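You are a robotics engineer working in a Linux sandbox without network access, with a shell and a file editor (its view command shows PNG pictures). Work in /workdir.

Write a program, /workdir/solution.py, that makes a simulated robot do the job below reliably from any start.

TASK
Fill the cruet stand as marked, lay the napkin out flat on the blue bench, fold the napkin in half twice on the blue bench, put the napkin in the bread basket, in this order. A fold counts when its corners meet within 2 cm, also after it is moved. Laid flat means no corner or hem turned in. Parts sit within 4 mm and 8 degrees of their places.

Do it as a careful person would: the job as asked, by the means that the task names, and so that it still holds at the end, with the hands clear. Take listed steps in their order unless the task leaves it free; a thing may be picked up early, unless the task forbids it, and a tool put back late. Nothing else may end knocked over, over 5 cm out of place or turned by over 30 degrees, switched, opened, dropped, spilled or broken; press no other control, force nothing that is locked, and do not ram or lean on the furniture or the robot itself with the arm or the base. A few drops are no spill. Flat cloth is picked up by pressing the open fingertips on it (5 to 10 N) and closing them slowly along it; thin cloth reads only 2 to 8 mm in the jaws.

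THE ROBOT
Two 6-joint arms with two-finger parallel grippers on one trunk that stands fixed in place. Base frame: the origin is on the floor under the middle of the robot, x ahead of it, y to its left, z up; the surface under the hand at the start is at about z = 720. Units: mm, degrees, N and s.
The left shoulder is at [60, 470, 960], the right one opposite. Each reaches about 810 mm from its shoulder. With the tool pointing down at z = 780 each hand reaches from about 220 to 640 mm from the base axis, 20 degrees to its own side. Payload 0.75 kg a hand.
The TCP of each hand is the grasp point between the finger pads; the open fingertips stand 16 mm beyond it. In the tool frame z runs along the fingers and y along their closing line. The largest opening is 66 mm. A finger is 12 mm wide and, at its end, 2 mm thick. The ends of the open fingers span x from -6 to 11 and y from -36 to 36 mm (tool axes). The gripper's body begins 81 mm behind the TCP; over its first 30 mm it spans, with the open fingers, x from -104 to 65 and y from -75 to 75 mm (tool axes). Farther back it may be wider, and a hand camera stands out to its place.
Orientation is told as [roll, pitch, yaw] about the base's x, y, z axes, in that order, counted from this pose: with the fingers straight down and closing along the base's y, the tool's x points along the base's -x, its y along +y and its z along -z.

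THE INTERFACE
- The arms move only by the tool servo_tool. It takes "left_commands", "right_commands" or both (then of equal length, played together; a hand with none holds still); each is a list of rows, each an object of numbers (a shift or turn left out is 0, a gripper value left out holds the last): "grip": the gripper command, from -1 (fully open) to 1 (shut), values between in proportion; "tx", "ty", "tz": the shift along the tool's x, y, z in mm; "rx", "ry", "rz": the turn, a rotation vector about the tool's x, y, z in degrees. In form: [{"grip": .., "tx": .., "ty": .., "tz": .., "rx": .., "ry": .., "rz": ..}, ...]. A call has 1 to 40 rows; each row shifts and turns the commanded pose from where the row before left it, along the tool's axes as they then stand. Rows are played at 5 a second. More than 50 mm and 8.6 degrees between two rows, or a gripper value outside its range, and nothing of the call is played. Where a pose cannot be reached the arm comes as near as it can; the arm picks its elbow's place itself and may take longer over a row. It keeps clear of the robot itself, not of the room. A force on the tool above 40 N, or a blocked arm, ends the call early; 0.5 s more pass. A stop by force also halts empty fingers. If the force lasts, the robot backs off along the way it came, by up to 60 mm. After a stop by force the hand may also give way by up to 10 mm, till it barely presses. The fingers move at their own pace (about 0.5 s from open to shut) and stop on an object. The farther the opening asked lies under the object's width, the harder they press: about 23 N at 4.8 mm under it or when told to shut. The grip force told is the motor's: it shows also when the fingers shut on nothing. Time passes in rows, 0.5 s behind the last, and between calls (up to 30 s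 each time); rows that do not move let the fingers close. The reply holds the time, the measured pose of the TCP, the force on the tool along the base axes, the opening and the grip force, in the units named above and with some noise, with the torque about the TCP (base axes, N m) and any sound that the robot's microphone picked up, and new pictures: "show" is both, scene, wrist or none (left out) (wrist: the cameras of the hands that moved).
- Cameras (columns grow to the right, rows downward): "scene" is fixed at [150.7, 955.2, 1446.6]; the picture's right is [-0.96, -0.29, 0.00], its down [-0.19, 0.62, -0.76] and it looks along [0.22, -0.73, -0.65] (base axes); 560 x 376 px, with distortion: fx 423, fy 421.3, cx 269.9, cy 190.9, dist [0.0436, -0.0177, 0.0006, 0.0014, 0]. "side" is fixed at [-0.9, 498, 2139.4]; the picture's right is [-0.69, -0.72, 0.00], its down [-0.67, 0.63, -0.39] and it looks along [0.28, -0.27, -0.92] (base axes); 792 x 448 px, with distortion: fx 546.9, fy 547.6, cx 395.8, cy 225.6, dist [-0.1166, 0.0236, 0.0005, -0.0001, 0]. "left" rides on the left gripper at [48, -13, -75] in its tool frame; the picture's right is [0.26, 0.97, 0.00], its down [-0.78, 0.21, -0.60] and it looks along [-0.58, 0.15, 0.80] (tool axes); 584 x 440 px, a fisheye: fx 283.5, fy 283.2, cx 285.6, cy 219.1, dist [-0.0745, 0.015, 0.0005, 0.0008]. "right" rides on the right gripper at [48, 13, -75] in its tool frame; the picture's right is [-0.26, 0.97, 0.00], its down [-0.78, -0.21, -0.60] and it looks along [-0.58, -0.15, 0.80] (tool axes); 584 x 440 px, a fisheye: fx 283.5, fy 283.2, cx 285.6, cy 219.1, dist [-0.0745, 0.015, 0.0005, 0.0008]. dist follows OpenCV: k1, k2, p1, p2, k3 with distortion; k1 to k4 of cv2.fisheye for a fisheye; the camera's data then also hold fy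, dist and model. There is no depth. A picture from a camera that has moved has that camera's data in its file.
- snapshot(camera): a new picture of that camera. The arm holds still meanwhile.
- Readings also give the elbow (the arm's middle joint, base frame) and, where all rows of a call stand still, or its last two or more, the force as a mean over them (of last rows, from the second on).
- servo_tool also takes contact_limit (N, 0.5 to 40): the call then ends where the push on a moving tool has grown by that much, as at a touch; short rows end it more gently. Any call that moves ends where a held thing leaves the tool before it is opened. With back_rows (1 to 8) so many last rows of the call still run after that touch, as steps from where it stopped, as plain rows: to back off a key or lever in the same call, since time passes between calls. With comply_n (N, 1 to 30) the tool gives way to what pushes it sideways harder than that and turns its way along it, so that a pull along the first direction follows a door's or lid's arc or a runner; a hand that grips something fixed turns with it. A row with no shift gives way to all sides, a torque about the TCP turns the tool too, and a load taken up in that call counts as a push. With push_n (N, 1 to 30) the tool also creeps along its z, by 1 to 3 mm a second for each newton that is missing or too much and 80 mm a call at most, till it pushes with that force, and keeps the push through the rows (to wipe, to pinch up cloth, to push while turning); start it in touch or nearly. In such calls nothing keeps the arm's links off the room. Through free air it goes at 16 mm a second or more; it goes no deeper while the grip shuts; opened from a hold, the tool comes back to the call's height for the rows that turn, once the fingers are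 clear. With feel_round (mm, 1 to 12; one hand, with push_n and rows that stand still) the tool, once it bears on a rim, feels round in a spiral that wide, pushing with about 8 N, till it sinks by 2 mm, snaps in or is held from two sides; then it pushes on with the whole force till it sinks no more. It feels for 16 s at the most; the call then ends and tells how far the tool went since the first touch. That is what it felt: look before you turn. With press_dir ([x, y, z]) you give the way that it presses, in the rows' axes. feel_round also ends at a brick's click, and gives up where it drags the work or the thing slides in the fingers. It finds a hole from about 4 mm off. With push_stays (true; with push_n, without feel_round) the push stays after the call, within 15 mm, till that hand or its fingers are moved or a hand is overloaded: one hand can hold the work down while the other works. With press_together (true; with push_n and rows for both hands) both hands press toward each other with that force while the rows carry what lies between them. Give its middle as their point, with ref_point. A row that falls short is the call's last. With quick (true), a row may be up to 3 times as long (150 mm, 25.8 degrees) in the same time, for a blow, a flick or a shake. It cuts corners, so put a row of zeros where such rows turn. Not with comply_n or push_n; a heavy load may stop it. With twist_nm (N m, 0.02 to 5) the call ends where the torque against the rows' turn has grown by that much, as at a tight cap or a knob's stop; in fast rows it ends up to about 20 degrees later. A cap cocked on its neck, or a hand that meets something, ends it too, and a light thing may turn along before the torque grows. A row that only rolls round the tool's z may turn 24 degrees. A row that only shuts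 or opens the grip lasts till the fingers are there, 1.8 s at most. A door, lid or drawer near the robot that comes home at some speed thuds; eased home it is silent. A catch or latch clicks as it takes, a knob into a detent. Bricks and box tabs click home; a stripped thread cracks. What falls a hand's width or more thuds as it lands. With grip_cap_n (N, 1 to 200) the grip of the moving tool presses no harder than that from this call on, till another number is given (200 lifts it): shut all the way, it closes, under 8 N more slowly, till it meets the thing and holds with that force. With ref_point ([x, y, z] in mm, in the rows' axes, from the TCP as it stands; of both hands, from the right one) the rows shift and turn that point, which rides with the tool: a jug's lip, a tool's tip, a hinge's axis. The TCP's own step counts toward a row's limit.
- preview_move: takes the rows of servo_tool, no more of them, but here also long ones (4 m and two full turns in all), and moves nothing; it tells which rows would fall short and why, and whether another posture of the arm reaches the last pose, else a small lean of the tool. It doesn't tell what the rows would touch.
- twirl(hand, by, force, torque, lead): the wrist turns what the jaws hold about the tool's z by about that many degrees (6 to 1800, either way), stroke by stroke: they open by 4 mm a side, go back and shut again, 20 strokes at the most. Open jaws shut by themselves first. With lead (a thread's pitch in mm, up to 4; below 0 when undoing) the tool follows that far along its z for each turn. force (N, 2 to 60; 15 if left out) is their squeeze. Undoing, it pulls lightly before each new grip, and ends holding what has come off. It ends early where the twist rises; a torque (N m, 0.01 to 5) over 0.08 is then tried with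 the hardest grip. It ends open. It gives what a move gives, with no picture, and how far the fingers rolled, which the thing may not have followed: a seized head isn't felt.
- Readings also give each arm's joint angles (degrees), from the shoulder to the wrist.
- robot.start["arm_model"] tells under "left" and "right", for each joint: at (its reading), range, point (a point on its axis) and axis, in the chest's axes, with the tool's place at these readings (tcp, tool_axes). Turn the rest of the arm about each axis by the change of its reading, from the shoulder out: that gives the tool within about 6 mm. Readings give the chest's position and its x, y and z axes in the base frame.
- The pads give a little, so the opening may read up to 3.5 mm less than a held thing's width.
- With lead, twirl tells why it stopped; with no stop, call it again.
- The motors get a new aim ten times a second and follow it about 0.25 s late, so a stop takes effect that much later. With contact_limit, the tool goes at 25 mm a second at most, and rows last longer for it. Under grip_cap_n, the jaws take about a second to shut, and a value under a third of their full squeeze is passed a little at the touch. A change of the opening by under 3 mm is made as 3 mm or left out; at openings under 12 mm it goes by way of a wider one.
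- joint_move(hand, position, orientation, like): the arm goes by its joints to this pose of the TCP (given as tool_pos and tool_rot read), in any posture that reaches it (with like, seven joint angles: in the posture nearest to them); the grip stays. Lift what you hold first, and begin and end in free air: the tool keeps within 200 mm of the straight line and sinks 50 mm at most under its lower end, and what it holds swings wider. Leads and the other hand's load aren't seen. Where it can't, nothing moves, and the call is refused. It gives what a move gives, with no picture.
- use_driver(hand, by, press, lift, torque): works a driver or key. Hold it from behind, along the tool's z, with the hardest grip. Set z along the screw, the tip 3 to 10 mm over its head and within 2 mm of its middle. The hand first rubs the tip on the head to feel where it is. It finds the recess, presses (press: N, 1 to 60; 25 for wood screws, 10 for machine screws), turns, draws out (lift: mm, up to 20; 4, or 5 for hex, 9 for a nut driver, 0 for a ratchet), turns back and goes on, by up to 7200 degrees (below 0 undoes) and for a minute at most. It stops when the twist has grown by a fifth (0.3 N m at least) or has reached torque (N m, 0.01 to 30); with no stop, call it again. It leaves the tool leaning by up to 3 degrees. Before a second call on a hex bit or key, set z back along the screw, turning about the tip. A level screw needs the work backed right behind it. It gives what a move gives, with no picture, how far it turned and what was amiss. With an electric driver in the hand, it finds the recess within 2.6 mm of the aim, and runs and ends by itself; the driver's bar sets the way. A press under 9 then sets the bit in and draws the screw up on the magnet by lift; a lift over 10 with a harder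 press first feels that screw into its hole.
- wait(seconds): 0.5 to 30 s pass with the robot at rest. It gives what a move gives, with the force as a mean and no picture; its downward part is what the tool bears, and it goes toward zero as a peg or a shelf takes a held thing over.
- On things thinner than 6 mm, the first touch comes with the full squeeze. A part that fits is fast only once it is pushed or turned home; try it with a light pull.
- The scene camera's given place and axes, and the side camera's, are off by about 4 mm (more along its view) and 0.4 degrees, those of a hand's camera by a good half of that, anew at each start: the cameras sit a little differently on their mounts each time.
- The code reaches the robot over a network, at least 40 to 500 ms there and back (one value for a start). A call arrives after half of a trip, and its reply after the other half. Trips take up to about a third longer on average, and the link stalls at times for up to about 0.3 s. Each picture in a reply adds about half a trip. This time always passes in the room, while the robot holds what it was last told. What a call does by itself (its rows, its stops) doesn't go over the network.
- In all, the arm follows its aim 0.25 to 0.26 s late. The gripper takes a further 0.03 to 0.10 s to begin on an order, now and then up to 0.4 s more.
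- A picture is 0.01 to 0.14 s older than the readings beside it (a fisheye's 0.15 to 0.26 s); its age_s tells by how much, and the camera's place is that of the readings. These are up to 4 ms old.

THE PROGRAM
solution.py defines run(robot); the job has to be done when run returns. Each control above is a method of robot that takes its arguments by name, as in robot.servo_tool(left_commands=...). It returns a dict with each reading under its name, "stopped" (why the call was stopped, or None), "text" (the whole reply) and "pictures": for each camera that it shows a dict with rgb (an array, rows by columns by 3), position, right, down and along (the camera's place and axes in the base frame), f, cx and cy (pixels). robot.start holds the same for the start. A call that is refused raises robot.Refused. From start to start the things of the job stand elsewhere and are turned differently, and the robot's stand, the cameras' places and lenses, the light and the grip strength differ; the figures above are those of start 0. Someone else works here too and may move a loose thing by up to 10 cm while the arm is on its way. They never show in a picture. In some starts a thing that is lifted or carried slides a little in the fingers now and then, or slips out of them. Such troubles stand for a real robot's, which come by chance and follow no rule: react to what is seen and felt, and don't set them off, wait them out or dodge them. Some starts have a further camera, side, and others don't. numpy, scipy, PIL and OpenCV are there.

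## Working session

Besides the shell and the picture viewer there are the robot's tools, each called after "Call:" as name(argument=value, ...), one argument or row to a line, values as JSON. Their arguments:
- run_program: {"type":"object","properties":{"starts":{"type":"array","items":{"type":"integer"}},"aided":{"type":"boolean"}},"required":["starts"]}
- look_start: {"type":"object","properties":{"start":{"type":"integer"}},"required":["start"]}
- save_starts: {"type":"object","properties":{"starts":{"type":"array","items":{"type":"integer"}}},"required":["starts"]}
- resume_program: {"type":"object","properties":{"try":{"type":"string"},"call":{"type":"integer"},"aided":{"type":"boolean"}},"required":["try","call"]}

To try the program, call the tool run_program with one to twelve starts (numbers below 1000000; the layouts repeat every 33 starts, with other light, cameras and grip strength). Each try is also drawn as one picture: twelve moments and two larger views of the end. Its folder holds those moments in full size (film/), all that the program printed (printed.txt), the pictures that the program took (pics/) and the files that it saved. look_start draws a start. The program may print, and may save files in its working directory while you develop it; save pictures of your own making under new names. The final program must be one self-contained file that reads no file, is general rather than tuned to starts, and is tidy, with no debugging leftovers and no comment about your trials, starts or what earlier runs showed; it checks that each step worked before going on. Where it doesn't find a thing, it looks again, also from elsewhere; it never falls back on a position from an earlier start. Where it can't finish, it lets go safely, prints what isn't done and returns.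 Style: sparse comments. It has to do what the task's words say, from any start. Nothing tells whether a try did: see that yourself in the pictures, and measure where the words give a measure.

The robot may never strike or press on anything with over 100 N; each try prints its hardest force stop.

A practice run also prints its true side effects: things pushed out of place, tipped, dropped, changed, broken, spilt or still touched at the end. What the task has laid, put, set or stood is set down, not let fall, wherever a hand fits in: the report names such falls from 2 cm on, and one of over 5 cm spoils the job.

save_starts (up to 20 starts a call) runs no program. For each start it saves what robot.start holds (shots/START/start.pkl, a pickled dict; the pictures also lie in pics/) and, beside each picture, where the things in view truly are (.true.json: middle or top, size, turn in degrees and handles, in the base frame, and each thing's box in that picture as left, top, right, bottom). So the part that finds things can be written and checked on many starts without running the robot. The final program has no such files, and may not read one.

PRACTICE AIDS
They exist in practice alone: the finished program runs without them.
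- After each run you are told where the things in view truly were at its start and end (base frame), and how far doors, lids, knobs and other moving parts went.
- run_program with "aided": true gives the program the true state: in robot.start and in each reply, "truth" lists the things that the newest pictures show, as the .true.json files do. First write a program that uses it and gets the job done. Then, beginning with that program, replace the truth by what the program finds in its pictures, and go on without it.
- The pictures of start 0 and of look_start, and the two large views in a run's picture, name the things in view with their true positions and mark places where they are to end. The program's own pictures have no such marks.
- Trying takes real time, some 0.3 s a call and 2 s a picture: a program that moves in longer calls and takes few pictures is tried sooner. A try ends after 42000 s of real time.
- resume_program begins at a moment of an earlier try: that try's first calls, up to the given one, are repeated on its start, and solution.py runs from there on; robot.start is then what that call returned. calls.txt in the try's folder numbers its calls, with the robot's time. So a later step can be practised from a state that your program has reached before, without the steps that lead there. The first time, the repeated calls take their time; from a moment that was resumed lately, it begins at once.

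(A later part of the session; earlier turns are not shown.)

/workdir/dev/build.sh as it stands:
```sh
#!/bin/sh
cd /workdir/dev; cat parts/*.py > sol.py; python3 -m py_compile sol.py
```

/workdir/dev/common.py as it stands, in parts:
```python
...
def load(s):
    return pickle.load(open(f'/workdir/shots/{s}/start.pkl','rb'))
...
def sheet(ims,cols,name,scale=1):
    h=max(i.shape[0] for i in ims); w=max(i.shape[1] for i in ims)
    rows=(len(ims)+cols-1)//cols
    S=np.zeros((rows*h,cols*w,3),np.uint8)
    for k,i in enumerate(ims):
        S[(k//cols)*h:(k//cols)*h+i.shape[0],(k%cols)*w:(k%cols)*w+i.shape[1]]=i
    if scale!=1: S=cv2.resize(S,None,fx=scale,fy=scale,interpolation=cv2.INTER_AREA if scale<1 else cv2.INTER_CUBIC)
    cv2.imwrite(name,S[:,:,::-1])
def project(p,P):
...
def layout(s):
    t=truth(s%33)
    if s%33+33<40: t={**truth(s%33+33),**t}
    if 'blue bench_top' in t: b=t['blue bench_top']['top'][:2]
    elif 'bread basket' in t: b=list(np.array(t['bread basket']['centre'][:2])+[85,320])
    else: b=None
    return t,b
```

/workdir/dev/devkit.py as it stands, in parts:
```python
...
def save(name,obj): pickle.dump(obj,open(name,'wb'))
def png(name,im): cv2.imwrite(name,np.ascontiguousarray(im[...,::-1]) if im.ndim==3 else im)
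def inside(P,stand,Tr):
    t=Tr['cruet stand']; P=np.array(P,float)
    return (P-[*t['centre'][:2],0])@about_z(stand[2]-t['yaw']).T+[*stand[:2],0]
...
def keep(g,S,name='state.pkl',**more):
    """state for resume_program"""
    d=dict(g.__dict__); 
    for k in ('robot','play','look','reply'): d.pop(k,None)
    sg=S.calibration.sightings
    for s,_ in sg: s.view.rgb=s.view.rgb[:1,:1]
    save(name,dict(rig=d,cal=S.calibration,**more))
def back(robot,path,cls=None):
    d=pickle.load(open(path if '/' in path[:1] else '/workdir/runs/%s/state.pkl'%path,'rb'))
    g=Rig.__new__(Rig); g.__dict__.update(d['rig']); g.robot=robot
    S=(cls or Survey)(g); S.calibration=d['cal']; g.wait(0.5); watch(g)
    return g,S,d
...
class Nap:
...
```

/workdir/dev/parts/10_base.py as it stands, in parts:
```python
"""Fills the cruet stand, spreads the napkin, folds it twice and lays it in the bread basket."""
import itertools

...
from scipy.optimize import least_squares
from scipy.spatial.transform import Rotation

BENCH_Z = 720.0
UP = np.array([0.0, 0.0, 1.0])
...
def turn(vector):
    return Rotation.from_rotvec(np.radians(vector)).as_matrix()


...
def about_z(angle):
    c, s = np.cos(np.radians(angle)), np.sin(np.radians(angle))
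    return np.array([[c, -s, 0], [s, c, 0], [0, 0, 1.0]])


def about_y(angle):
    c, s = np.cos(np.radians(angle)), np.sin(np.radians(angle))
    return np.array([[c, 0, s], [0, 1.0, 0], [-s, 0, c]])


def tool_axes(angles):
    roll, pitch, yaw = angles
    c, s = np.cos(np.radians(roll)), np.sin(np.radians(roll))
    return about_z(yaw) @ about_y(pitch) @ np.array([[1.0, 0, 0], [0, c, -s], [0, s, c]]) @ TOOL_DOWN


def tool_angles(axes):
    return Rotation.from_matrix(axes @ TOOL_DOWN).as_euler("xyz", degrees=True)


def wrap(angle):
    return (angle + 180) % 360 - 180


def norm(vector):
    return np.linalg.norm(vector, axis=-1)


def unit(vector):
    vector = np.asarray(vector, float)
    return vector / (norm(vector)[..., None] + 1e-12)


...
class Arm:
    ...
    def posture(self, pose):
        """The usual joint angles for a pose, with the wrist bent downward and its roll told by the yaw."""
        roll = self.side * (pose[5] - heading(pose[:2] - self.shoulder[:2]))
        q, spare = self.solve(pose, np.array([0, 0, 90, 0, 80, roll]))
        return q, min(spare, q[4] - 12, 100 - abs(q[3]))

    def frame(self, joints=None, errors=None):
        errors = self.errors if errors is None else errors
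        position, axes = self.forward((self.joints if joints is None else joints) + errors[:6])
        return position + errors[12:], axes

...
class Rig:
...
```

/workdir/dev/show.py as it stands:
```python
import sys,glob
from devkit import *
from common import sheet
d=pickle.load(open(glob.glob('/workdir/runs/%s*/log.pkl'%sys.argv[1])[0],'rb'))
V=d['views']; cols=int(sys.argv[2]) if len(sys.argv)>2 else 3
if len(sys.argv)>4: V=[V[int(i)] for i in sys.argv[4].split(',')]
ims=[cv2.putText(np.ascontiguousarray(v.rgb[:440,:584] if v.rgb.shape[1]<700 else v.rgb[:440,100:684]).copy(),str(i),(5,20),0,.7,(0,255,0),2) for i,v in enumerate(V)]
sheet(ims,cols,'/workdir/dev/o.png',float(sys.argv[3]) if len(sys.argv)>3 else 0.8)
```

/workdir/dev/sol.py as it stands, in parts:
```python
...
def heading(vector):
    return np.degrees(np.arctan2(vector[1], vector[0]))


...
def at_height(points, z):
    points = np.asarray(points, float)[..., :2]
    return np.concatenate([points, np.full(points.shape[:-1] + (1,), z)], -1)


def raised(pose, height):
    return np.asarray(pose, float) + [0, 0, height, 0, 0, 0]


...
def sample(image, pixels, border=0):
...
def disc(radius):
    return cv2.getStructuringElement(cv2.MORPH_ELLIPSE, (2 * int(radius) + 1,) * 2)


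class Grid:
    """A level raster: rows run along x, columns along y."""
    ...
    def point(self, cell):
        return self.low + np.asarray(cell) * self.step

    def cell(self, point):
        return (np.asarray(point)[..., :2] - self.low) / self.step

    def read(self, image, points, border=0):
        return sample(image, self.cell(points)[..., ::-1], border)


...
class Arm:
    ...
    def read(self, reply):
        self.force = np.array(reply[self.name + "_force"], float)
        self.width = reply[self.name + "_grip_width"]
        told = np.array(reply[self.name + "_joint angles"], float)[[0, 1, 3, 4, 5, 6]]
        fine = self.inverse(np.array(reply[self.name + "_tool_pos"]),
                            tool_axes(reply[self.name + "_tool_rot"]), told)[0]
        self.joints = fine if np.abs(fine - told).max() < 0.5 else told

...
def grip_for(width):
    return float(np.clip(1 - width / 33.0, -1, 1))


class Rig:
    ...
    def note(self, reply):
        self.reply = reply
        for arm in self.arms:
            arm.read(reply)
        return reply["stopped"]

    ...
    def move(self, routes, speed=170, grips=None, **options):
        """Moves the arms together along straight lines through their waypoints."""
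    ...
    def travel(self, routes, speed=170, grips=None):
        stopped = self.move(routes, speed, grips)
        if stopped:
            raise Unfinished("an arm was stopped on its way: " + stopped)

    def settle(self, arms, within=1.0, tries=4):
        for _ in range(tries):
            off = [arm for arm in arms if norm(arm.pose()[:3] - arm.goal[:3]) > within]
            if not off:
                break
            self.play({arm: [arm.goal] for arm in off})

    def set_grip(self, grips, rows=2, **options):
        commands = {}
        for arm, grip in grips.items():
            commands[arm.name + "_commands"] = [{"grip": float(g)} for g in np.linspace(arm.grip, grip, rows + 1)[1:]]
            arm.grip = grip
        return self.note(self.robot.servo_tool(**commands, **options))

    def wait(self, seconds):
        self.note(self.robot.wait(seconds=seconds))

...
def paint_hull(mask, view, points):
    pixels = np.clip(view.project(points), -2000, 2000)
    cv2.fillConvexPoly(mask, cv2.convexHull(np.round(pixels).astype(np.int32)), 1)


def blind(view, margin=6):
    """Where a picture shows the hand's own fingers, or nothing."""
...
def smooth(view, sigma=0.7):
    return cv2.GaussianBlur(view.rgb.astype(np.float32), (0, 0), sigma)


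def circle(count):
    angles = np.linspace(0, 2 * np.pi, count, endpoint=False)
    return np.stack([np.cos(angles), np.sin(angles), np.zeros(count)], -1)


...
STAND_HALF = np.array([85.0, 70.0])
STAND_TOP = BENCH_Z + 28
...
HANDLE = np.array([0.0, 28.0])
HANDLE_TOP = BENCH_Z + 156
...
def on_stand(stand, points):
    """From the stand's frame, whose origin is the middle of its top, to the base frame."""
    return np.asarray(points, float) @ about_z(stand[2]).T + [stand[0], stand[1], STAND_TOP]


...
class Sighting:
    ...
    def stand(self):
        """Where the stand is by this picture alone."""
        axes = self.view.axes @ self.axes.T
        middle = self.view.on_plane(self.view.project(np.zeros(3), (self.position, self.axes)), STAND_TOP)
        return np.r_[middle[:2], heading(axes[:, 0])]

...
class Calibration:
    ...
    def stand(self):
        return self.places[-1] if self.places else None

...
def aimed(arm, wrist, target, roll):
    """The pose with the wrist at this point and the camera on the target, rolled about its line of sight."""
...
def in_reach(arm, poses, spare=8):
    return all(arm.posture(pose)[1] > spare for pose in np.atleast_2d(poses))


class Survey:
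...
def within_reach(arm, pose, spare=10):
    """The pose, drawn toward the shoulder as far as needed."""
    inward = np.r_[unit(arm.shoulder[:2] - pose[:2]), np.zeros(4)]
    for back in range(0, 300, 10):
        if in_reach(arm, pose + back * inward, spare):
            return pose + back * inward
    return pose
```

```bash
cd /workdir/dev && cat > parts/30_room.py <<'E'


# ---------------------------------------------------------------- clearance

TIP = 16.0
DECK_EDGE, DECK_TOP = 181.0, 838.0
BASKET_HALF, BASKET_FLOOR, BASKET_RIM = 125.0, BENCH_Z + 6, BENCH_Z + 30


def box_surface(x, y, z, step):
    axes = [np.linspace(a, b, int(abs(b - a) / step) + 2) for a, b in (x, y, z)]
    points = np.stack(np.meshgrid(*axes, indexing="ij"), -1)
    inner = np.zeros(points.shape[:3], bool)
    inner[1:-1, 1:-1, 1:-1] = True
    return points[~inner]


@functools.lru_cache(None)
def hand_shape(side, width):
    """Points on the gripper in the tool frame."""
    parts = [box_surface((-28, 25), (-75, 75), (-97, -72), 14),
             box_surface((25, 65), (-26 * side, 0), (-92, -68), 14),
             box_surface((-117, -40), (-28, 28), (-137, -93), 16),
             box_surface((-40, 25), (-25, 25), (-225, -97), 20)]
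    for sign, (x, thick, z) in itertools.product((1, -1), [((-6, 11), 5, (0, 16)), ((-14, 18), 13, (-20, 0)),
                                                            ((-28, 28), 24, (-72, -20))]):
        parts.append(box_surface(x, (sign * width / 2, sign * (width / 2 + thick)), z, 12))
    return np.vstack(parts)


def hand_points(arm, pose, width):
    return hand_shape(arm.side, int(width)) @ tool_axes(pose[3:]).T + pose[:3]


def link_points(arm, pose):
    """Points along the middles of the forearm and the upper arm."""
    q = arm.posture(pose)[0] + arm.errors[:6]
    elbow = arm.shoulder + arm.upper * (about_z(-arm.side * q[0]) @ about_y(q[1] + arm.crank))[:, 2]
    wrist = pose[:3] - arm.hand * tool_axes(pose[3:])[:, 2]
    return np.vstack([np.linspace(wrist, elbow, 12), np.linspace(elbow, arm.shoulder, 8)[1:5]])


def outside(*depths):
    """The distance from a solid, given how far a point lies beyond each of its perpendicular bounds."""
    depths = np.stack(np.broadcast_arrays(*depths), -1)
    return norm(np.maximum(depths, 0)) + np.minimum(depths.max(-1), 0)


def from_post(points, xy, radius, top):
    return outside(norm(points[..., :2] - xy[:2]) - radius, points[..., 2] - top)


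def from_block(points, place, half, top):
    local = np.abs((points[..., :2] - place[:2]) @ about_z(place[2])[:2, :2]) - half
    return outside(local[..., 0], local[..., 1], points[..., 2] - top)


def from_stand(points, stand):
    local = (points - on_stand(stand, np.r_[HANDLE, 0])) @ about_z(stand[2])
    ring = outside(np.abs(local[..., 0]) - 3, norm(local[..., 1:] - [0, HANDLE_TOP - 21 - STAND_TOP]) - 22)
    return np.minimum.reduce([from_block(points, stand, STAND_HALF, STAND_TOP), ring,
                              from_post(points, on_stand(stand, np.r_[HANDLE, 0]), 4, HANDLE_TOP - 20)])


class Room:
    """What is known to stand on and around the bench."""

    def __init__(self, calibration):
        self.calibration = calibration
        self.ledge, self.basket, self.posts = None, None, {}

    def gap(self, points, without=()):
        x, z = points[..., 0], points[..., 2]
        gaps = [outside(x - DECK_EDGE, z - DECK_TOP, DECK_TOP - 52 - z)]
        if self.ledge:
            gaps.append(self.ledge + 0.6 * np.maximum(z - BENCH_Z - 60, 0) - x)
        if self.basket is not None and "basket" not in without:
            gaps.append(np.maximum(from_block(points, self.basket, BASKET_HALF, BASKET_RIM),
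                                   -from_block(points, self.basket, BASKET_HALF - 14, 2000)))
        if "stand" not in without:
            gaps.append(from_stand(points, self.calibration.stand))
        for name, (xy, steps) in self.posts.items():
            if name not in without:
                gaps += [from_post(points, xy, radius, top) for radius, top in steps]
        return np.minimum.reduce(gaps)

    def clearance(self, arm, pose, width, without=()):
        points = hand_points(arm, pose, width)
        body = points[(points - pose[:3]) @ tool_axes(pose[3:])[:, 2] < -25]
        return min(self.gap(points, without).min(), body[:, 2].min() - BENCH_Z,
                   self.gap(link_points(arm, pose), without).min() - 30)


def between_hands(arms, poses, width):
    clouds = [(hand_points(arm, pose, width), link_points(arm, pose)) for arm, pose in zip(arms, poses)]
    return min(cKDTree(a).query(b)[0].min() - 30 * (i + j) - 4
               for (i, a), (j, b) in itertools.product(enumerate(clouds[0]), enumerate(clouds[1])))


def tip_of(pose):
    return pose[:3] + TIP * tool_axes(pose[3:])[:, 2]


def tipped(tip, axes, yaw):
    """The pose with the fingertips at a point, its yaw near the given one."""
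    angles = tool_angles(axes)
    angles[2] = yaw + wrap(angles[2] - yaw)
    return np.r_[tip - TIP * axes[:, 2], angles]


def leaning(arm, tip, yaw, spare=16):
    """Fingers down at a point, leaning outward as far as the reach asks."""
    outward = unit(np.r_[tip[:2] - arm.shoulder[:2], 0])
    for tilt in range(0, 76, 3):
        pose = tipped(tip, turn(tilt * np.cross(outward, UP)) @ tool_axes([0, 0, yaw]), yaw)
        if in_reach(arm, pose, spare):
            break
    return pose
E
sed -i 's/^import itertools/import functools\nimport itertools/; s/^from scipy.spatial.transform/from scipy.spatial import cKDTree\nfrom scipy.spatial.transform/' parts/10_base.py; ./build.sh
cat > c3.py <<'E'
from devkit import *
from common import load
class R: start=load(0)
g=Rig(R); S=Survey(g); S.calibration.places=[np.array([320,361,-67.])]
room=Room(S.calibration); room.ledge=705; room.basket=np.array([355,-210,0.])
import time
for tip,yaw in [((550,0,720),0),((300,0,720),0),((250,0,720),0),((250,0,720),90),((250,0,720),180),((550,100,1100),0),((400,100,1100),0)]:
    t=time.time(); p=leaning(g.right,np.array(tip,float),yaw); print(p,tip_of(p),room.clearance(g.right,p,40).round(),time.time()-t)
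print(len(hand_shape(1,40)))
E
python3 c3.py
```

```text
[538.8 -10.7 724.1  68.8 -44.2 -31.1] [550.   0. 720.] -45.0 0.006533145904541016
[300.   0. 736.   0.   0.   0.] [300.   0. 720.] 41.0 0.0011420249938964844
[250.   0. 736.   0.   0.   0.] [250.   0. 720.] 4.0 0.0010619163513183594
[250.   0. 736.   0.   0.  90.] [250.   0. 720.] -6.0 0.0010688304901123047
[250.   0. 736.   0.   0. 180.] [250.   0. 720.] -9.0 0.0010645389556884766
[ 539.9   88.3 1104.1   70.5  -39.   -28.1] [ 550.  100. 1100.] 171.0 0.00530552864074707
[ 394.2   90.3 1111.3   40.7  -21.2   -7.9] [ 400.  100. 1100.] 182.0 0.0035479068756103516
732
```

```bash
cd /workdir/dev && cat > c3.py <<'E'
from devkit import *
from common import load
class R: start=load(0)
g=Rig(R); A=g.right
print(A.limits)
for z in (720,760,850,1000,1150):
  for sp in (3,8):
    o=[]
    for t in (0,10,20,30,40,50,60):
        best=0
        for r in range(400,830,5):
            p=tipped(np.array([60+r,-470,z]),tool_axes([0,-t,0]),0)
            if in_reach(A,p,sp): best=r
        o.append(best)
    print(z,sp,o)
E
python3 c3.py
```

```text
[[-175.  175.]
 [-104.   70.]
 [   2.  178.]
 [-175.  175.]
 [-105.  126.]
 [-175.  175.]]
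720 3 [585, 620, 655, 680, 700, 0, 0]
720 8 [570, 605, 635, 665, 0, 0, 0]
760 3 [595, 630, 665, 695, 720, 0, 0]
760 8 [580, 620, 650, 680, 700, 0, 0]
850 3 [590, 630, 665, 700, 735, 760, 775]
850 8 [585, 625, 660, 700, 725, 750, 0]
1000 3 [540, 580, 620, 665, 700, 740, 770]
1000 8 [540, 580, 620, 660, 700, 735, 765]
1150 3 [435, 485, 530, 575, 620, 665, 705]
1150 8 [415, 480, 525, 570, 620, 665, 705]
```

```bash
cd /workdir/dev
python3 - <<'E'
p='parts/30_room.py'; s=open(p).read()
s=s.replace('def leaning(arm, tip, yaw, spare=16):','def leaning(arm, tip, yaw, spare=5):').replace('range(0, 76, 3)','range(0, 46 if tip[2] < BENCH_Z + 60 else 70, 3)')
open(p,'w').write(s)
E
cat > parts/70_cloth.py <<'E'


# ---------------------------------------------------------------- handling the napkin

class Hands:
    def __init__(self, rig, survey, room):
        self.rig, self.survey, self.room = rig, survey, room
        self.floor = {arm: BENCH_Z + 5 for arm in rig.arms}

    def overview(self, arm, target):
        line = target[:2] - arm.shoulder[:2]
        wrist = np.r_[arm.shoulder[:2] + np.clip(norm(line) - 230, 200, 470) * unit(line), 1230]
        return aimed(arm, wrist, at_height(target, BENCH_Z), 0)

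    def look(self, target):
        arms = self.rig.arms
        self.rig.travel({arm: [within_reach(arm, raised(arm.goal, max(0, 930 - arm.goal[2])), 3),
                               self.overview(arm, target)] for arm in arms}, 220, {arm: -1 for arm in arms})
        return [self.rig.look(arm) for arm in arms]

    def pinch_poses(self, arm, xy, closing, width, leeway=(0, 15, -15, 30, -30, 45, -45)):
        """Possible poses, with their costs, for fingers that close along a heading."""
        radial = heading(xy - arm.shoulder[:2])
        found = []
        for off, flip in itertools.product(leeway, (0, 180)):
            yaw = radial + wrap(closing - 90 + off + flip - radial)
            outward = -1 if abs(yaw - radial) < 90 else 1
            for tilt in (0, 8, 16, 24, 30, 36, 42):
                pose = tipped(at_height(xy, self.floor[arm]), tool_axes([0, outward * tilt, yaw]), yaw)
                if in_reach(arm, pose, 4) and self.room.clearance(arm, pose, width) > 8:
                    found.append((abs(off) + 0.7 * tilt + 0.1 * abs(yaw - radial), pose))
                    break
        return sorted(found, key=lambda entry: entry[0])

    def pinch(self, arm, pose, width):
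        rig = self.rig
        rig.travel({arm: [raised(pose, 8)]}, 90, {arm: grip_for(width)})
        rig.settle([arm], 1.5, 2)
        side = arm.name + "_commands"
        rig.note(rig.robot.servo_tool(**{side: [{}] * 6}, push_n=7))
        rig.set_grip({arm: 1}, rows=10, push_n=7)
        arm.goal = arm.pose()

    def carry(self, route, speed=150, **options):
        """route: per waypoint, {arm: (fingertip point, yaw)}."""
        arms = list(route[0])
        return self.rig.move({arm: [leaning(arm, np.array(step[arm][0], float), step[arm][1]) for step in route]
                              for arm in arms}, speed, **options)
E
./build.sh
cat >> devkit.py <<'E'
def setup(robot,path):
    g,S,d=back(robot,path); T0=d['T0']; C=S.calibration
    room=Room(C); b=inside(T0['bread basket']['centre'],C.stand,T0); room.basket=np.r_[b[:2],C.stand[2]-T0['cruet stand']['yaw']]; room.ledge=b[0]+85+262
    return g,S,T0,room,Nap(g,S,T0)
def orth(v,grid,z=722):
    px=v.project(at_height(grid.points,z)); return sample(v.rgb,px), sample(blind(v),px,1)==0
def topview(views,oc=None,low=(190,-130),high=(700,330),step=1.0,z=722):
    """x up, y left; the mean of the views"""
    grid=Grid(low,high,step); acc=0; w=1e-6
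    for v in views:
        im,ok=orth(v,grid,z); acc=acc+im*ok[...,None].astype(float); w=w+ok
    im=(acc/w[...,None]).astype(np.uint8)
    f=lambda p:tuple(int(round(k)) for k in (np.array(grid.shape)-1-grid.cell(np.array(p,float)))[::-1])
    im=np.ascontiguousarray(im[::-1,::-1])
    for x in range(200,701,100): cv2.putText(im,str(x),(0,f([x,0])[1]+4),0,.4,(255,255,0),1)
    for y in range(-300,401,100): cv2.putText(im,str(y),(f([0,y])[0]-10,10),0,.4,(255,255,0),1)
    for x in range(200,701,50):
        for y in range(-300,401,50): cv2.circle(im,f([x,y]),1,(255,255,0),-1)
    if oc is not None:
        for k,p in enumerate(oc): cv2.circle(im,f(p),3,(0,255,0),1); cv2.putText(im,str(k),f(p),0,.5,(0,255,0),1)
    return im
E
cat > ../solution.py <<'E'
import sys; sys.path.insert(0,'/workdir/dev')
from devkit import *
def run(robot):
    g,S,T0,room,nap=setup(robot,'011_start0'); L,R=g.arms; H=Hands(g,S,room)
    V=H.look(np.array([420,90.])); oc=nap('s'); png('top.png',topview(V,oc))
    save('log.pkl',dict(views=V)); keep(g,S,T0=T0)
E
```

```text
(no output)
```

Call:
resume_program(
  try="011_start0",
  call=82,
  aided=true,
)

```text
start 0: the program ran to its end; ended at 115 s after 5 calls; force stops 0; side effects: none; picture: runs/012_start0/film.png
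truly, at the start (base frame, mm): cruet stand middle [320.0, 361.0, 798.0], turned -67.0 degrees; oil flask middle [430.0, 620.0, 783.0], turned -153.0 degrees; vinegar flask middle [584.0, 507.0, 783.0], turned 114.0 degrees; salt shaker middle [603.0, 321.0, 752.0], turned -137.0 degrees; pepper shaker middle [499.0, 333.0, 752.0], turned 139.0 degrees; toothpick pot middle [489.0, 464.0, 753.0], turned 77.0 degrees; napkin middle [479.0, 103.0, 743.0], its own corners [[418.0, 142.0, 724.0], [473.0, 30.0, 730.0], [584.0, 75.0, 725.0], [467.0, 248.0, 722.0]], 25% lying open; blue bench top [440.0, 110.0, 720.0], turned -90.0 degrees; bread basket top [355.0, -210.0, 726.0], turned -90.0 degrees; bread basket middle [355.0, -210.0, 735.0], turned -90.0 degrees
truly, at the end (base frame, mm): cruet stand middle [320.0, 361.0, 798.0], turned -67.0 degrees; oil flask middle [430.0, 620.0, 783.0], turned -153.0 degrees; vinegar flask middle [584.0, 507.0, 783.0], turned 114.0 degrees; salt shaker middle [603.0, 321.0, 752.0], turned -137.0 degrees; pepper shaker middle [499.0, 333.0, 752.0], turned 139.0 degrees; toothpick pot middle [489.0, 464.0, 753.0], turned 77.0 degrees; napkin middle [468.0, 136.0, 731.0], its own corners [[528.0, 123.0, 721.0], [583.0, 174.0, 721.0], [478.0, 200.0, 721.0], [251.0, 108.0, 725.0]], 38% lying open; blue bench top [440.0, 110.0, 720.0], turned -90.0 degrees; bread basket top [355.0, -210.0, 726.0], turned -90.0 degrees; bread basket middle [355.0, -210.0, 735.0], turned -90.0 degrees
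s [[529, 118, 721], [585, 168, 721], [480, 197, 721], [251, 110, 725]] 0.38 754.0
```

```bash
cd /workdir; tail -1 runs/012_start0/calls.txt; cd dev; python3 - <<'E'
from devkit import *
from common import sheet
d=pickle.load(open('../runs/012_start0/log.pkl','rb'))
sheet([v.rgb for v in d['views']]+[cv2.imread('../runs/012_start0/top.png')[...,::-1]],3,'o.png')
E
```

```text
87 114.6 s snapshot
```

View /workdir/dev/o.png

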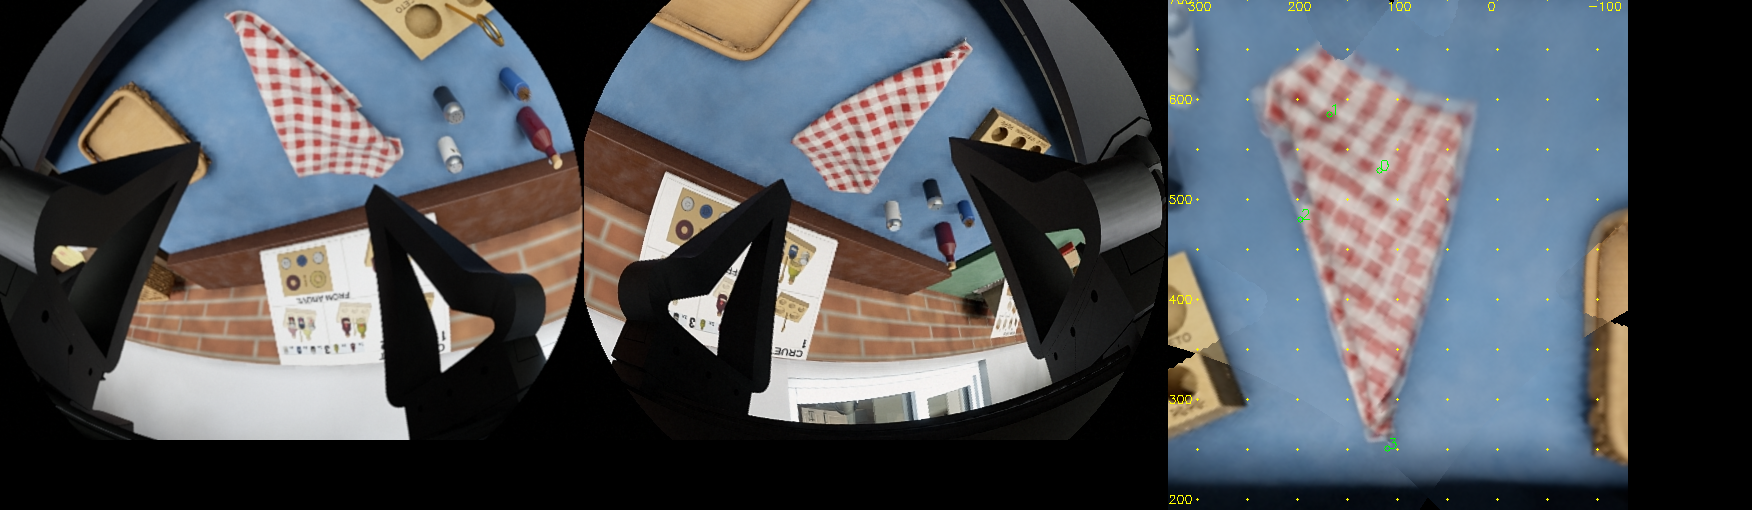

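```bash
cd /workdir && cat > solution.py <<'E'
import sys; sys.path.insert(0,'/workdir/dev')
from devkit import *
def run(robot):
    g,S,T0,room,nap=setup(robot,'010_start0'); L,R=g.arms; H=Hands(g,S,room); V=[]
    g.travel({R:[aimed(R,np.array([250,-250,1230.]),np.array([380,60,950.]),0)]})
    tip=np.array([380,60,1160.]); OC=[]
    for yaw in (-45,0,45,90):
        H.carry([{L:(tip,yaw)}]); g.wait(1.0); V.append(g.look(R)); OC.append(nap('yaw%d'%yaw))
    oc=OC[-1]; k=min((0,2),key=lambda k:oc[k][1]); c=oc[k]
    out=unit(np.r_[(c-tip_of(L.pose()))[:2],0]); print(out)
    az=heading(c[:2]-R.shoulder[:2]); ax=tool_axes([0,-65,az]); d=ax[:,2]
    goal=tipped(c+[0,0,18]+18*d,ax,az); pre=goal-np.r_[90*d,0,0,0]; print(goal,R.posture(goal),R.posture(pre))
    g.travel({R:[pre]},grips={R:grip_for(50)}); g.settle([R]); V.append(g.look(R))
    g.travel({R:[goal]},speed=60); V.append(g.look(R)); g.set_grip({R:1},rows=5); V.append(g.look(R)); print(R.width); nap('shut')
    V.append(g.look('scene'))
    save('log.pkl',dict(views=V,OC=OC)); keep(g,S,T0=T0)
E
```

```text
(no output)
```

Call:
resume_program(
  try="010_start0",
  call=69,
  aided=true,
)

```text
start 0: the program ran to its end; ended at 109 s after 30 calls; force stops 0; side effects: cs napkin is still touched; picture: runs/013_start0/film.png
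truly, at the start (base frame, mm): cruet stand middle [320.0, 361.0, 798.0], turned -67.0 degrees; oil flask middle [430.0, 620.0, 783.0], turned -153.0 degrees; vinegar flask middle [584.0, 507.0, 783.0], turned 114.0 degrees; salt shaker middle [603.0, 321.0, 752.0], turned -137.0 degrees; pepper shaker middle [499.0, 333.0, 752.0], turned 139.0 degrees; toothpick pot middle [489.0, 464.0, 753.0], turned 77.0 degrees; napkin middle [479.0, 103.0, 743.0], its own corners [[418.0, 142.0, 724.0], [473.0, 30.0, 730.0], [584.0, 75.0, 725.0], [467.0, 248.0, 722.0]], 25% lying open; blue bench top [440.0, 110.0, 720.0], turned -90.0 degrees; bread basket top [355.0, -210.0, 726.0], turned -90.0 degrees; bread basket middle [355.0, -210.0, 735.0], turned -90.0 degrees
truly, at the end (base frame, mm): cruet stand middle [320.0, 361.0, 798.0], turned -67.0 degrees; oil flask middle [430.0, 620.0, 783.0], turned -153.0 degrees; vinegar flask middle [584.0, 507.0, 783.0], turned 114.0 degrees; salt shaker middle [603.0, 321.0, 752.0], turned -137.0 degrees; pepper shaker middle [499.0, 333.0, 752.0], turned 139.0 degrees; toothpick pot middle [489.0, 464.0, 753.0], turned 77.0 degrees; napkin middle [363.0, 81.0, 970.0], its own corners [[363.0, 56.0, 883.0], [331.0, 119.0, 764.0], [420.0, 50.0, 888.0], [371.0, 49.0, 1171.0]], 13% lying open; blue bench top [440.0, 110.0, 720.0], turned -90.0 degrees; bread basket top [355.0, -210.0, 726.0], turned -90.0 degrees; bread basket middle [355.0, -210.0, 735.0], turned -90.0 degrees
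yaw-45 [[353, 77, 894], [440, 38, 780], [416, 101, 902], [354, 79, 1152]] 0.13 1173.0 
yaw0 [[358, 64, 894], [439, 88, 778], [360, 121, 900], [346, 60, 1159]] 0.13 1175.0 
yaw45 [[360, 61, 887], [383, 131, 766], [399, 19, 888], [354, 50, 1166]] 0.13 1172.0 
yaw90 [[361, 55, 882], [336, 122, 763], [418, 47, 886], [371, 47, 1169]] 0.13 1171.0 
[ 0.9 -0.3  0. ]
[419.   48.4 903.2  -0.  -65.   55.3] (array([ 56.2,  34.6,  94.6,   0.6, -16.5,   1.3]), np.float64(-28.517115718722835)) (array([ 56.2,  18.3, 114.4,   0.6, -20.1,   1.3]), np.float64(-32.067492155769))
OFF right 101.6 [372.6 -18.7 941.2  -0.  -65.   55.3] [-25.8 -36.2  52.6  -1.2   7.5   5.9] -32
OFF right 102.5 [372.6 -18.7 941.2  -0.  -65.   55.3] [-22.9 -34.6  51.4   0.1   6.6   3.9] -32
OFF right 103.5 [372.6 -18.7 941.2  -0.  -65.   55.3] [-22.3 -33.1  48.1  -0.2   6.5   4.2] -32
OFF right 104.4 [372.6 -18.7 941.2  -0.  -65.   55.3] [-21.  -32.5  44.4  -0.3   6.5   4.1] -32
OFF right 105.3 [372.6 -18.7 941.2  -0.  -65.   55.3] [-20.2 -31.9  41.2  -0.3   6.6   4.1] -32
OFF right 106.9 [419.   48.4 903.2  -0.  -65.   55.3] [-49.8 -81.2  53.5  -2.3   1.7   3. ] -29
0.0
shut [[362, 55, 883], [332, 119, 764], [419, 48, 888], [370, 48, 1171]] 0.13 1173.0
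```

```bash
cd /workdir; tail -1 runs/013_start0/calls.txt; cd dev; python3 show.py 013 4 0.7
```

```text
99 109.2 s snapshot
```

View /workdir/dev/o.png

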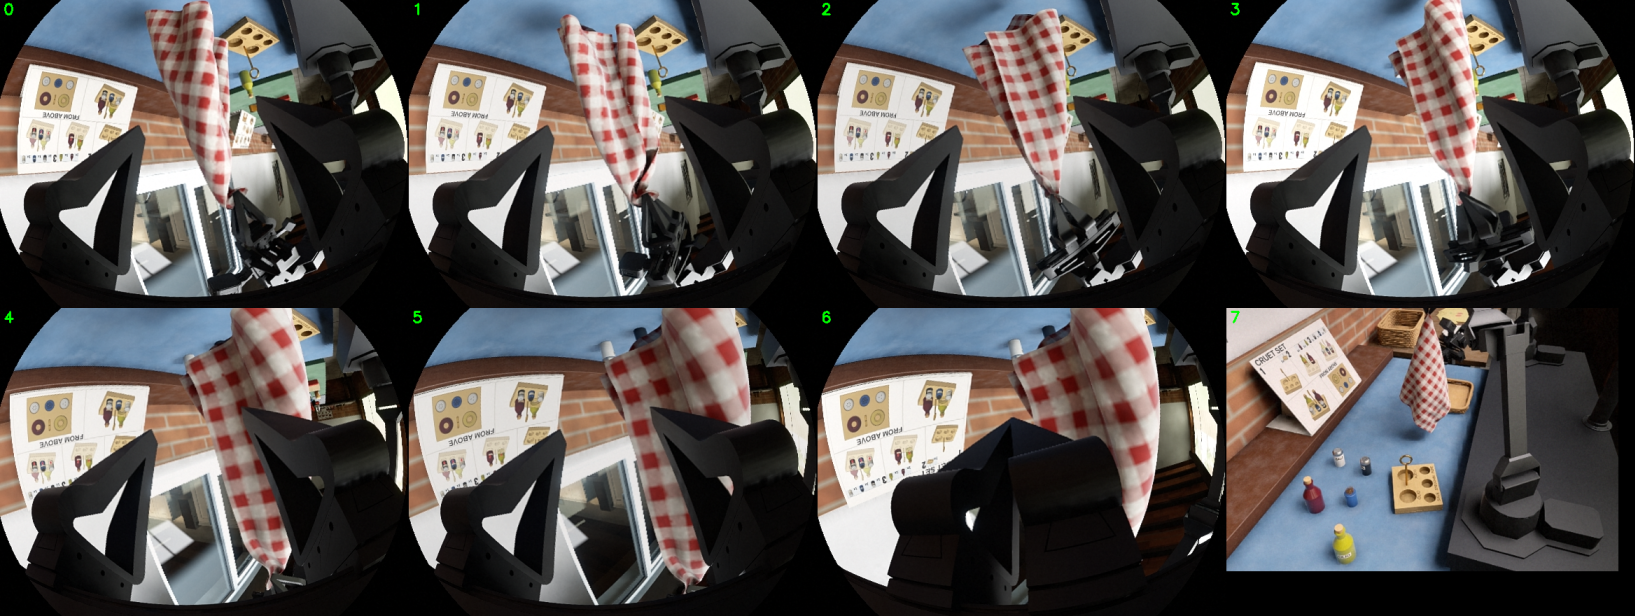

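```bash
cd /workdir/dev
cat > parts/60_napkin.py <<'E'


# ---------------------------------------------------------------- seeing the napkin

def hues(rgb):
    """Redness against green, and warmth against blue."""
    r, g, b = np.moveaxis(rgb, -1, 0) + 4
    return (r - g) / (r + g), (r - b) / (r + b), (g - b) / (g + b)


def spread_out(values, known, sigma):
    """Fills a raster from its known cells."""
    known = known.astype(np.float32)
    blur = lambda image: cv2.GaussianBlur(image, (0, 0), sigma)
    return (blur(values * known) + 1e-3 * np.median(values[known > 0])) / (blur(known) + 1e-3)


def cloth_in(view, grid, room, z):
    """For each cell: whether this picture shows cloth there, and whether it shows the cell at all."""
    points = at_height(grid.points, z)
    pixels = view.project(points)
    rgb = sample(smooth(view, 0.5), pixels)
    hidden = blind(view, 4)
    paint_hull(hidden, view, on_stand(room.calibration.stand, box_surface((-85, 85), (-70, 70), (-28, 0), 200)))
    for xy, steps in room.posts.values():
        paint_hull(hidden, view, np.vstack([at_height(xy[:2] + (r + 3) * circle(12)[:, :2], h)
                                            for r, top in steps for h in (BENCH_Z, top)]))
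    shown = (sample(hidden, pixels, 1) == 0) & (points[..., 0] < room.ledge - 4)
    red, warm, yellow = hues(rgb)
    checks = shown & (red > 0.24) & (yellow < 0.4 * red) & (rgb[..., 0] > 45)
    checks = cv2.morphologyEx(checks.astype(np.uint8), cv2.MORPH_OPEN, disc(2 / grid.step))
    if checks.sum() * grid.step ** 2 < 200:
        return np.zeros(grid.shape, bool), shown
    distance = ndimage.distance_transform_edt(checks == 0) * grid.step
    near = shown & (distance < 18) & (warm > -0.08)
    whites = near & (red < np.percentile(red[near], 25))
    white, tint = np.median(warm[whites]), np.median(yellow[whites])
    bench = spread_out(warm, shown & (distance > 30) & (warm < white - 0.03), 12 / grid.step)
    cloth = shown & (distance < 45) & (warm > (white + bench) / 2) & (yellow < tint + 0.06 + 0.3 * np.maximum(red, 0))
    return cloth, shown


class Napkin:
    """The napkin's outline on the bench, from pictures taken at different places."""

    def __init__(self, views, room, z=BENCH_Z + 3):
        self.grid = grid = Grid((150, -480), (780, 520), 1.0)
        self.views = views
        masks, shown = np.array([cloth_in(view, grid, room, z) for view in views]).transpose(1, 0, 2, 3)
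        mask = (masks.any(0) & (masks | ~shown).all(0)).astype(np.uint8)
        mask = cv2.morphologyEx(cv2.morphologyEx(mask, cv2.MORPH_CLOSE, disc(2)), cv2.MORPH_OPEN, disc(2))
        contours = cv2.findContours(mask, cv2.RETR_EXTERNAL, cv2.CHAIN_APPROX_NONE)[0]
        self.area = max(map(cv2.contourArea, contours), default=0)
        if self.area:
            contour = max(contours, key=cv2.contourArea)
            self.mask = cv2.drawContours(np.zeros_like(mask), [contour], 0, 1, -1)
            self.outline = grid.point(contour[:, 0, ::-1])
            self.middle = grid.points[self.mask > 0].mean(0)
E
./build.sh; cat >> devkit.py <<'E'
def draw(N,oc=None,low=(190,-150),high=(700,350),marks=(),view=None):
    im=topview(N.views if view is None else [N.views[view]],oc,low,high)
    f=lambda p:np.round(np.array([high[1]-1-p[1],high[0]-1-p[0]])).astype(np.int32)
    if N.area: cv2.polylines(im,[np.array([f(p) for p in N.outline])],True,(0,0,0),1)
    for p in marks: cv2.drawMarker(im,tuple(map(int,f(p))),(255,0,255),cv2.MARKER_CROSS,12,2)
    return im
def offline(run):
    import glob
    d=pickle.load(open(glob.glob('/workdir/runs/%s*/state.pkl'%run)[0],'rb')); C=d['cal']; T0=d['T0']
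    room=Room(C); b=inside(T0['bread basket']['centre'],C.stand,T0); room.basket=np.r_[b[:2],C.stand[2]-T0['cruet stand']['yaw']]; room.ledge=b[0]+85+262
    return room,pickle.load(open(glob.glob('/workdir/runs/%s*/log.pkl'%run)[0],'rb'))
E
cat > c4.py <<'E'
from devkit import *
from common import sheet
import time
ims=[]
for r in ('009','012'):
    room,d=offline(r); t=time.time(); N=Napkin(d['views'],room); print(time.time()-t,N.area); ims.append(draw(N,view=0))
sheet(ims,2,'o.png',1.3)
E
python3 c4.py
```

```text
0.2988574504852295 26352.0
0.2607269287109375 40178.5
```

View /workdir/dev/o.png

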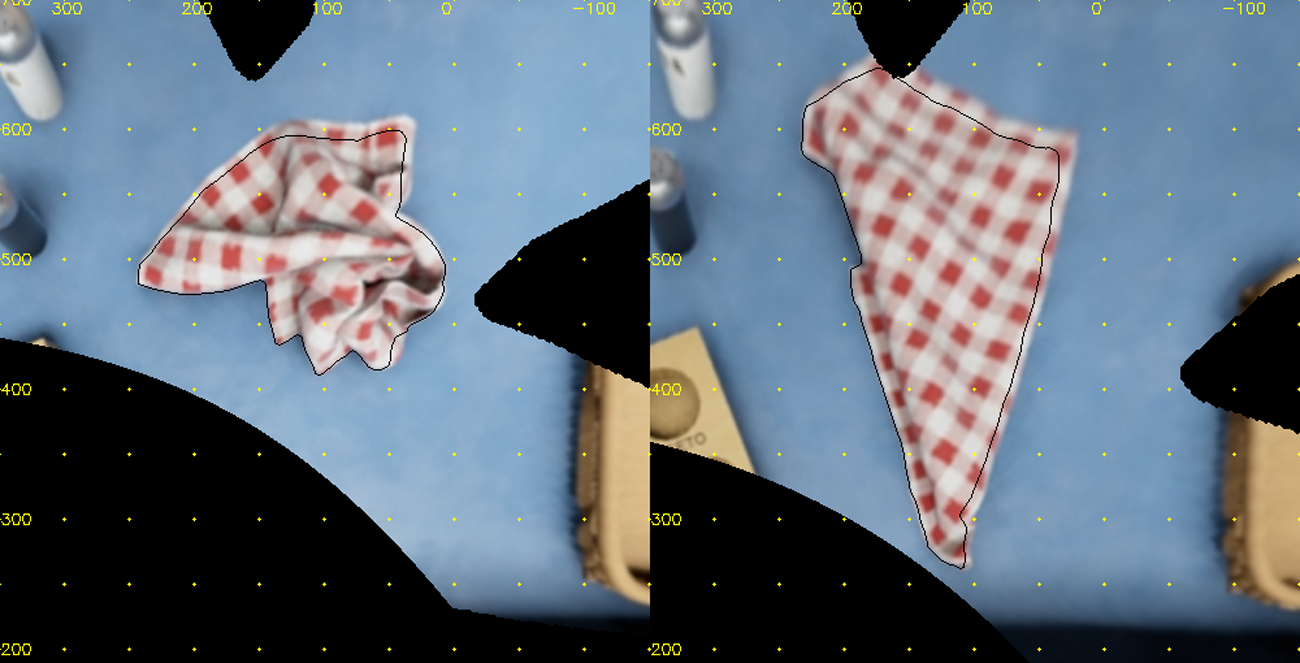

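```bash
cd /workdir && cat > solution.py <<'E'
import sys; sys.path.insert(0,'/workdir/dev')
from devkit import *
def run(robot):
    g,S,T0,room,nap=setup(robot,'009_start0'); L,R=g.arms; H=Hands(g,S,room); V=[]
    P={L:H.pinch_poses(L,np.array([485,228.]),0,45)[0][1],R:H.pinch_poses(R,np.array([480,20.]),-20,45)[0][1]}
    print(P.values(),between_hands([L,R],[P[L],P[R]],45))
    g.travel({a:[within_reach(a,raised(p,180),4),raised(p,80)] for a,p in P.items()},220)
    for a,p in P.items(): H.pinch(a,p,45); print(a.name,tip_of(a.pose()),a.width,a.force)
    nap('pinched')
    yaw={a:p[5] for a,p in P.items()}
    def both(x,half,z,yc=90): return {L:([x,yc+half,z],yaw[L]),R:([x,yc-half,z],yaw[R])}
    print(H.carry([{a:(tip_of(p)+[0,0,60],yaw[a]) for a,p in P.items()},both(380,100,900),both(340,100,1080)])); nap('up')
    for half in range(110,220,10):
        st=H.carry([both(340,half,1080)],speed=60)
        print(half,st,round(norm(tip_of(L.pose())-tip_of(R.pose()))),L.force,R.force,L.width,R.width)
        if half in(130,170): V.append(g.look('scene'))
        if st or max(-L.force[1],R.force[1])>14: break
    nap('stretched'); V.append(g.look('scene'));V.append(g.look(L));V.append(g.look(R))
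    save('log.pkl',dict(views=V)); keep(g,S,T0=T0,yaw=list(yaw.values()))
E
```

```text
(no output)
```

Call:
resume_program(
  try="009_start0",
  call=36,
  aided=true,
)

```text
start 0: the program ran to its end; ended at 87 s after 30 calls; force stops 0; side effects: cs napkin is still touched; picture: runs/014_start0/film.png
truly, at the start (base frame, mm): cruet stand middle [320.0, 361.0, 798.0], turned -67.0 degrees; oil flask middle [430.0, 620.0, 783.0], turned -153.0 degrees; vinegar flask middle [584.0, 507.0, 783.0], turned 114.0 degrees; salt shaker middle [603.0, 321.0, 752.0], turned -137.0 degrees; pepper shaker middle [499.0, 333.0, 752.0], turned 139.0 degrees; toothpick pot middle [489.0, 464.0, 753.0], turned 77.0 degrees; napkin middle [479.0, 103.0, 743.0], its own corners [[418.0, 142.0, 724.0], [473.0, 30.0, 730.0], [584.0, 75.0, 725.0], [467.0, 248.0, 722.0]], 25% lying open; blue bench top [440.0, 110.0, 720.0], turned -90.0 degrees; bread basket top [355.0, -210.0, 726.0], turned -90.0 degrees; bread basket middle [355.0, -210.0, 735.0], turned -90.0 degrees
truly, at the end (base frame, mm): cruet stand middle [320.0, 361.0, 798.0], turned -67.0 degrees; oil flask middle [430.0, 620.0, 783.0], turned -153.0 degrees; vinegar flask middle [584.0, 507.0, 783.0], turned 114.0 degrees; salt shaker middle [603.0, 321.0, 752.0], turned -137.0 degrees; pepper shaker middle [499.0, 333.0, 752.0], turned 139.0 degrees; toothpick pot middle [489.0, 464.0, 753.0], turned 77.0 degrees; napkin middle [337.0, 279.0, 898.0], its own corners [[289.0, 260.0, 803.0], [374.0, 278.0, 721.0], [300.0, 301.0, 820.0], [321.0, 312.0, 1061.0]], 13% lying open; blue bench top [440.0, 110.0, 720.0], turned -90.0 degrees; bread basket top [355.0, -210.0, 726.0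], turned -90.0 degrees; bread basket middle [355.0, -210.0, 735.0], turned -90.0 degrees
dict_values([array([485., 228., 741.,   0.,   0., -90.]), array([477.8,  13.9, 739.6,   0. , -24. ,  70. ])]) 19.738555758977423
left [485.8 225.9 727. ] 2.1 [0.  0.3 9.2]
right [490.1  17.7 728.3] 0.0 [-0.1 -2.7  9. ]
pinched [[419, 139, 723], [475, 29, 722], [588, 86, 723], [484, 239, 720]] 0.23 793.0 
OFF right 78.1 [ 338.3  -12.8 1095.7   -2.4  -11.8   70.2] [ -5.5   2.  -12.8   0.2   1.3   1.9] 15
None
up [[305, 164, 808], [421, 243, 721], [307, 200, 826], [330, 211, 1066]] 0.14 1103.0 
110 None 211 [ 6.1 -6.1  2.6] [-5.9 -8.5 -5.8] 2.1 0.0
120 None 238 [ 5.5 -4.7  3.7] [-6.3 -9.3 -6.1] 2.1 0.0
130 None 259 [ 6.1 -4.5  3.9] [-2.  -3.1 -1.1] 2.1 0.0
140 None 278 [ 4.9 -3.8  3.7] [6.8 9.6 5.8] 2.1 0.0
150 None 302 [ 5.2 -4.6  2.6] [-6.9 -9.1 -5.8] 2.1 0.0
160 None 321 [ 4.6 -5.2  3.1] [6.9 9.9 5.2] 2.1 0.0
170 None 339 [ 6.3 -4.3  2.6] [6.4 9.  5.5] 2.1 0.0
180 None 360 [ 4.9 -3.6  3.6] [6.3 8.9 5.3] 2.1 0.0
190 None 378 [ 5.5 -4.5  3.4] [5.8 8.4 4.2] 2.1 0.0
200 None 401 [ 5.4 -3.5  3. ] [6.4 7.3 4.2] 2.1 0.0
210 None 420 [ 5.2 -3.   3.4] [5.3 8.  4.2] 2.1 0.0
stretched [[298, 257, 803], [380, 270, 721], [312, 300, 820], [326, 312, 1061]] 0.12 1098.0
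```

```bash
cd /workdir; tail -1 runs/014_start0/calls.txt; cd dev; python3 show.py 014 3 0.8
```

```text
66 87.4 s snapshot
```

View /workdir/dev/o.png

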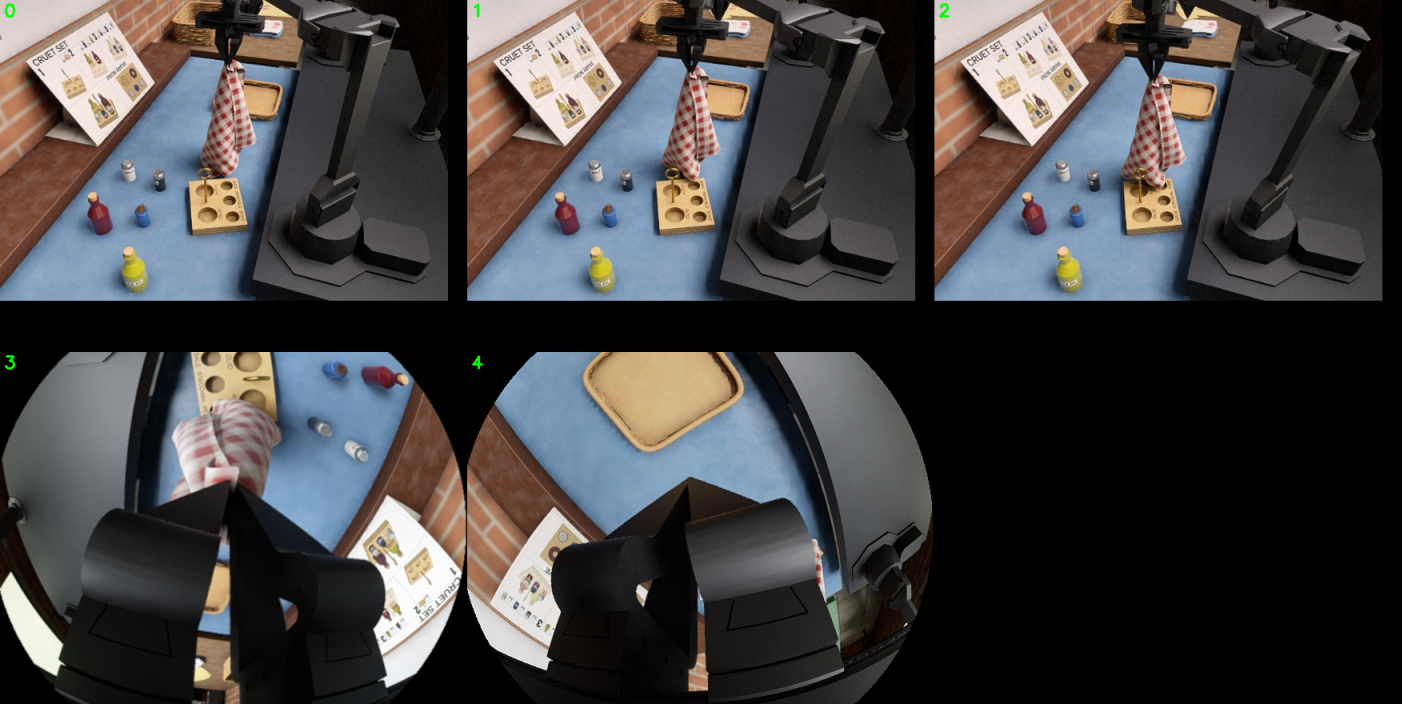

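```bash
cd /workdir && cat > solution.py <<'E'
import sys; sys.path.insert(0,'/workdir/dev')
from devkit import *
def run(robot):
    g,S,T0,room,nap=setup(robot,'009_start0'); L,R=g.arms; H=Hands(g,S,room); V=[]
    P={L:H.pinch_poses(L,np.array([485,228.]),0,45)[0][1],R:H.pinch_poses(R,np.array([480,45.]),-20,45)[0][1]}
    g.travel({a:[within_reach(a,raised(p,180),4),raised(p,80)] for a,p in P.items()},220)
    for a,p in P.items(): H.pinch(a,p,45); print(a.name,tip_of(a.pose()),a.width,a.force)
    nap('pinched')
    yaw={a:p[5] for a,p in P.items()}
    def both(x,half,z,yc=90): return {L:([x,yc+half,z],yaw[L]),R:([x,yc-half,z],yaw[R])}
    print(H.carry([{a:(tip_of(p)+[0,0,60],yaw[a]) for a,p in P.items()},both(380,90,900),both(340,90,1080)])); nap('up')
    def rep(st): print(st,round(norm(tip_of(L.pose())-tip_of(R.pose()))),L.force,R.force,L.width,R.width)
    rep(0)
    for k in range(2):
        rep(H.carry([both(340,175,1080)],speed=25,contact_limit=3))
    nap('stretched'); V.append(g.look('scene'));V.append(g.look(L));V.append(g.look(R))
    save('log.pkl',dict(views=V)); keep(g,S,T0=T0,yaw=list(yaw.values()))
E
```

```text
(no output)
```

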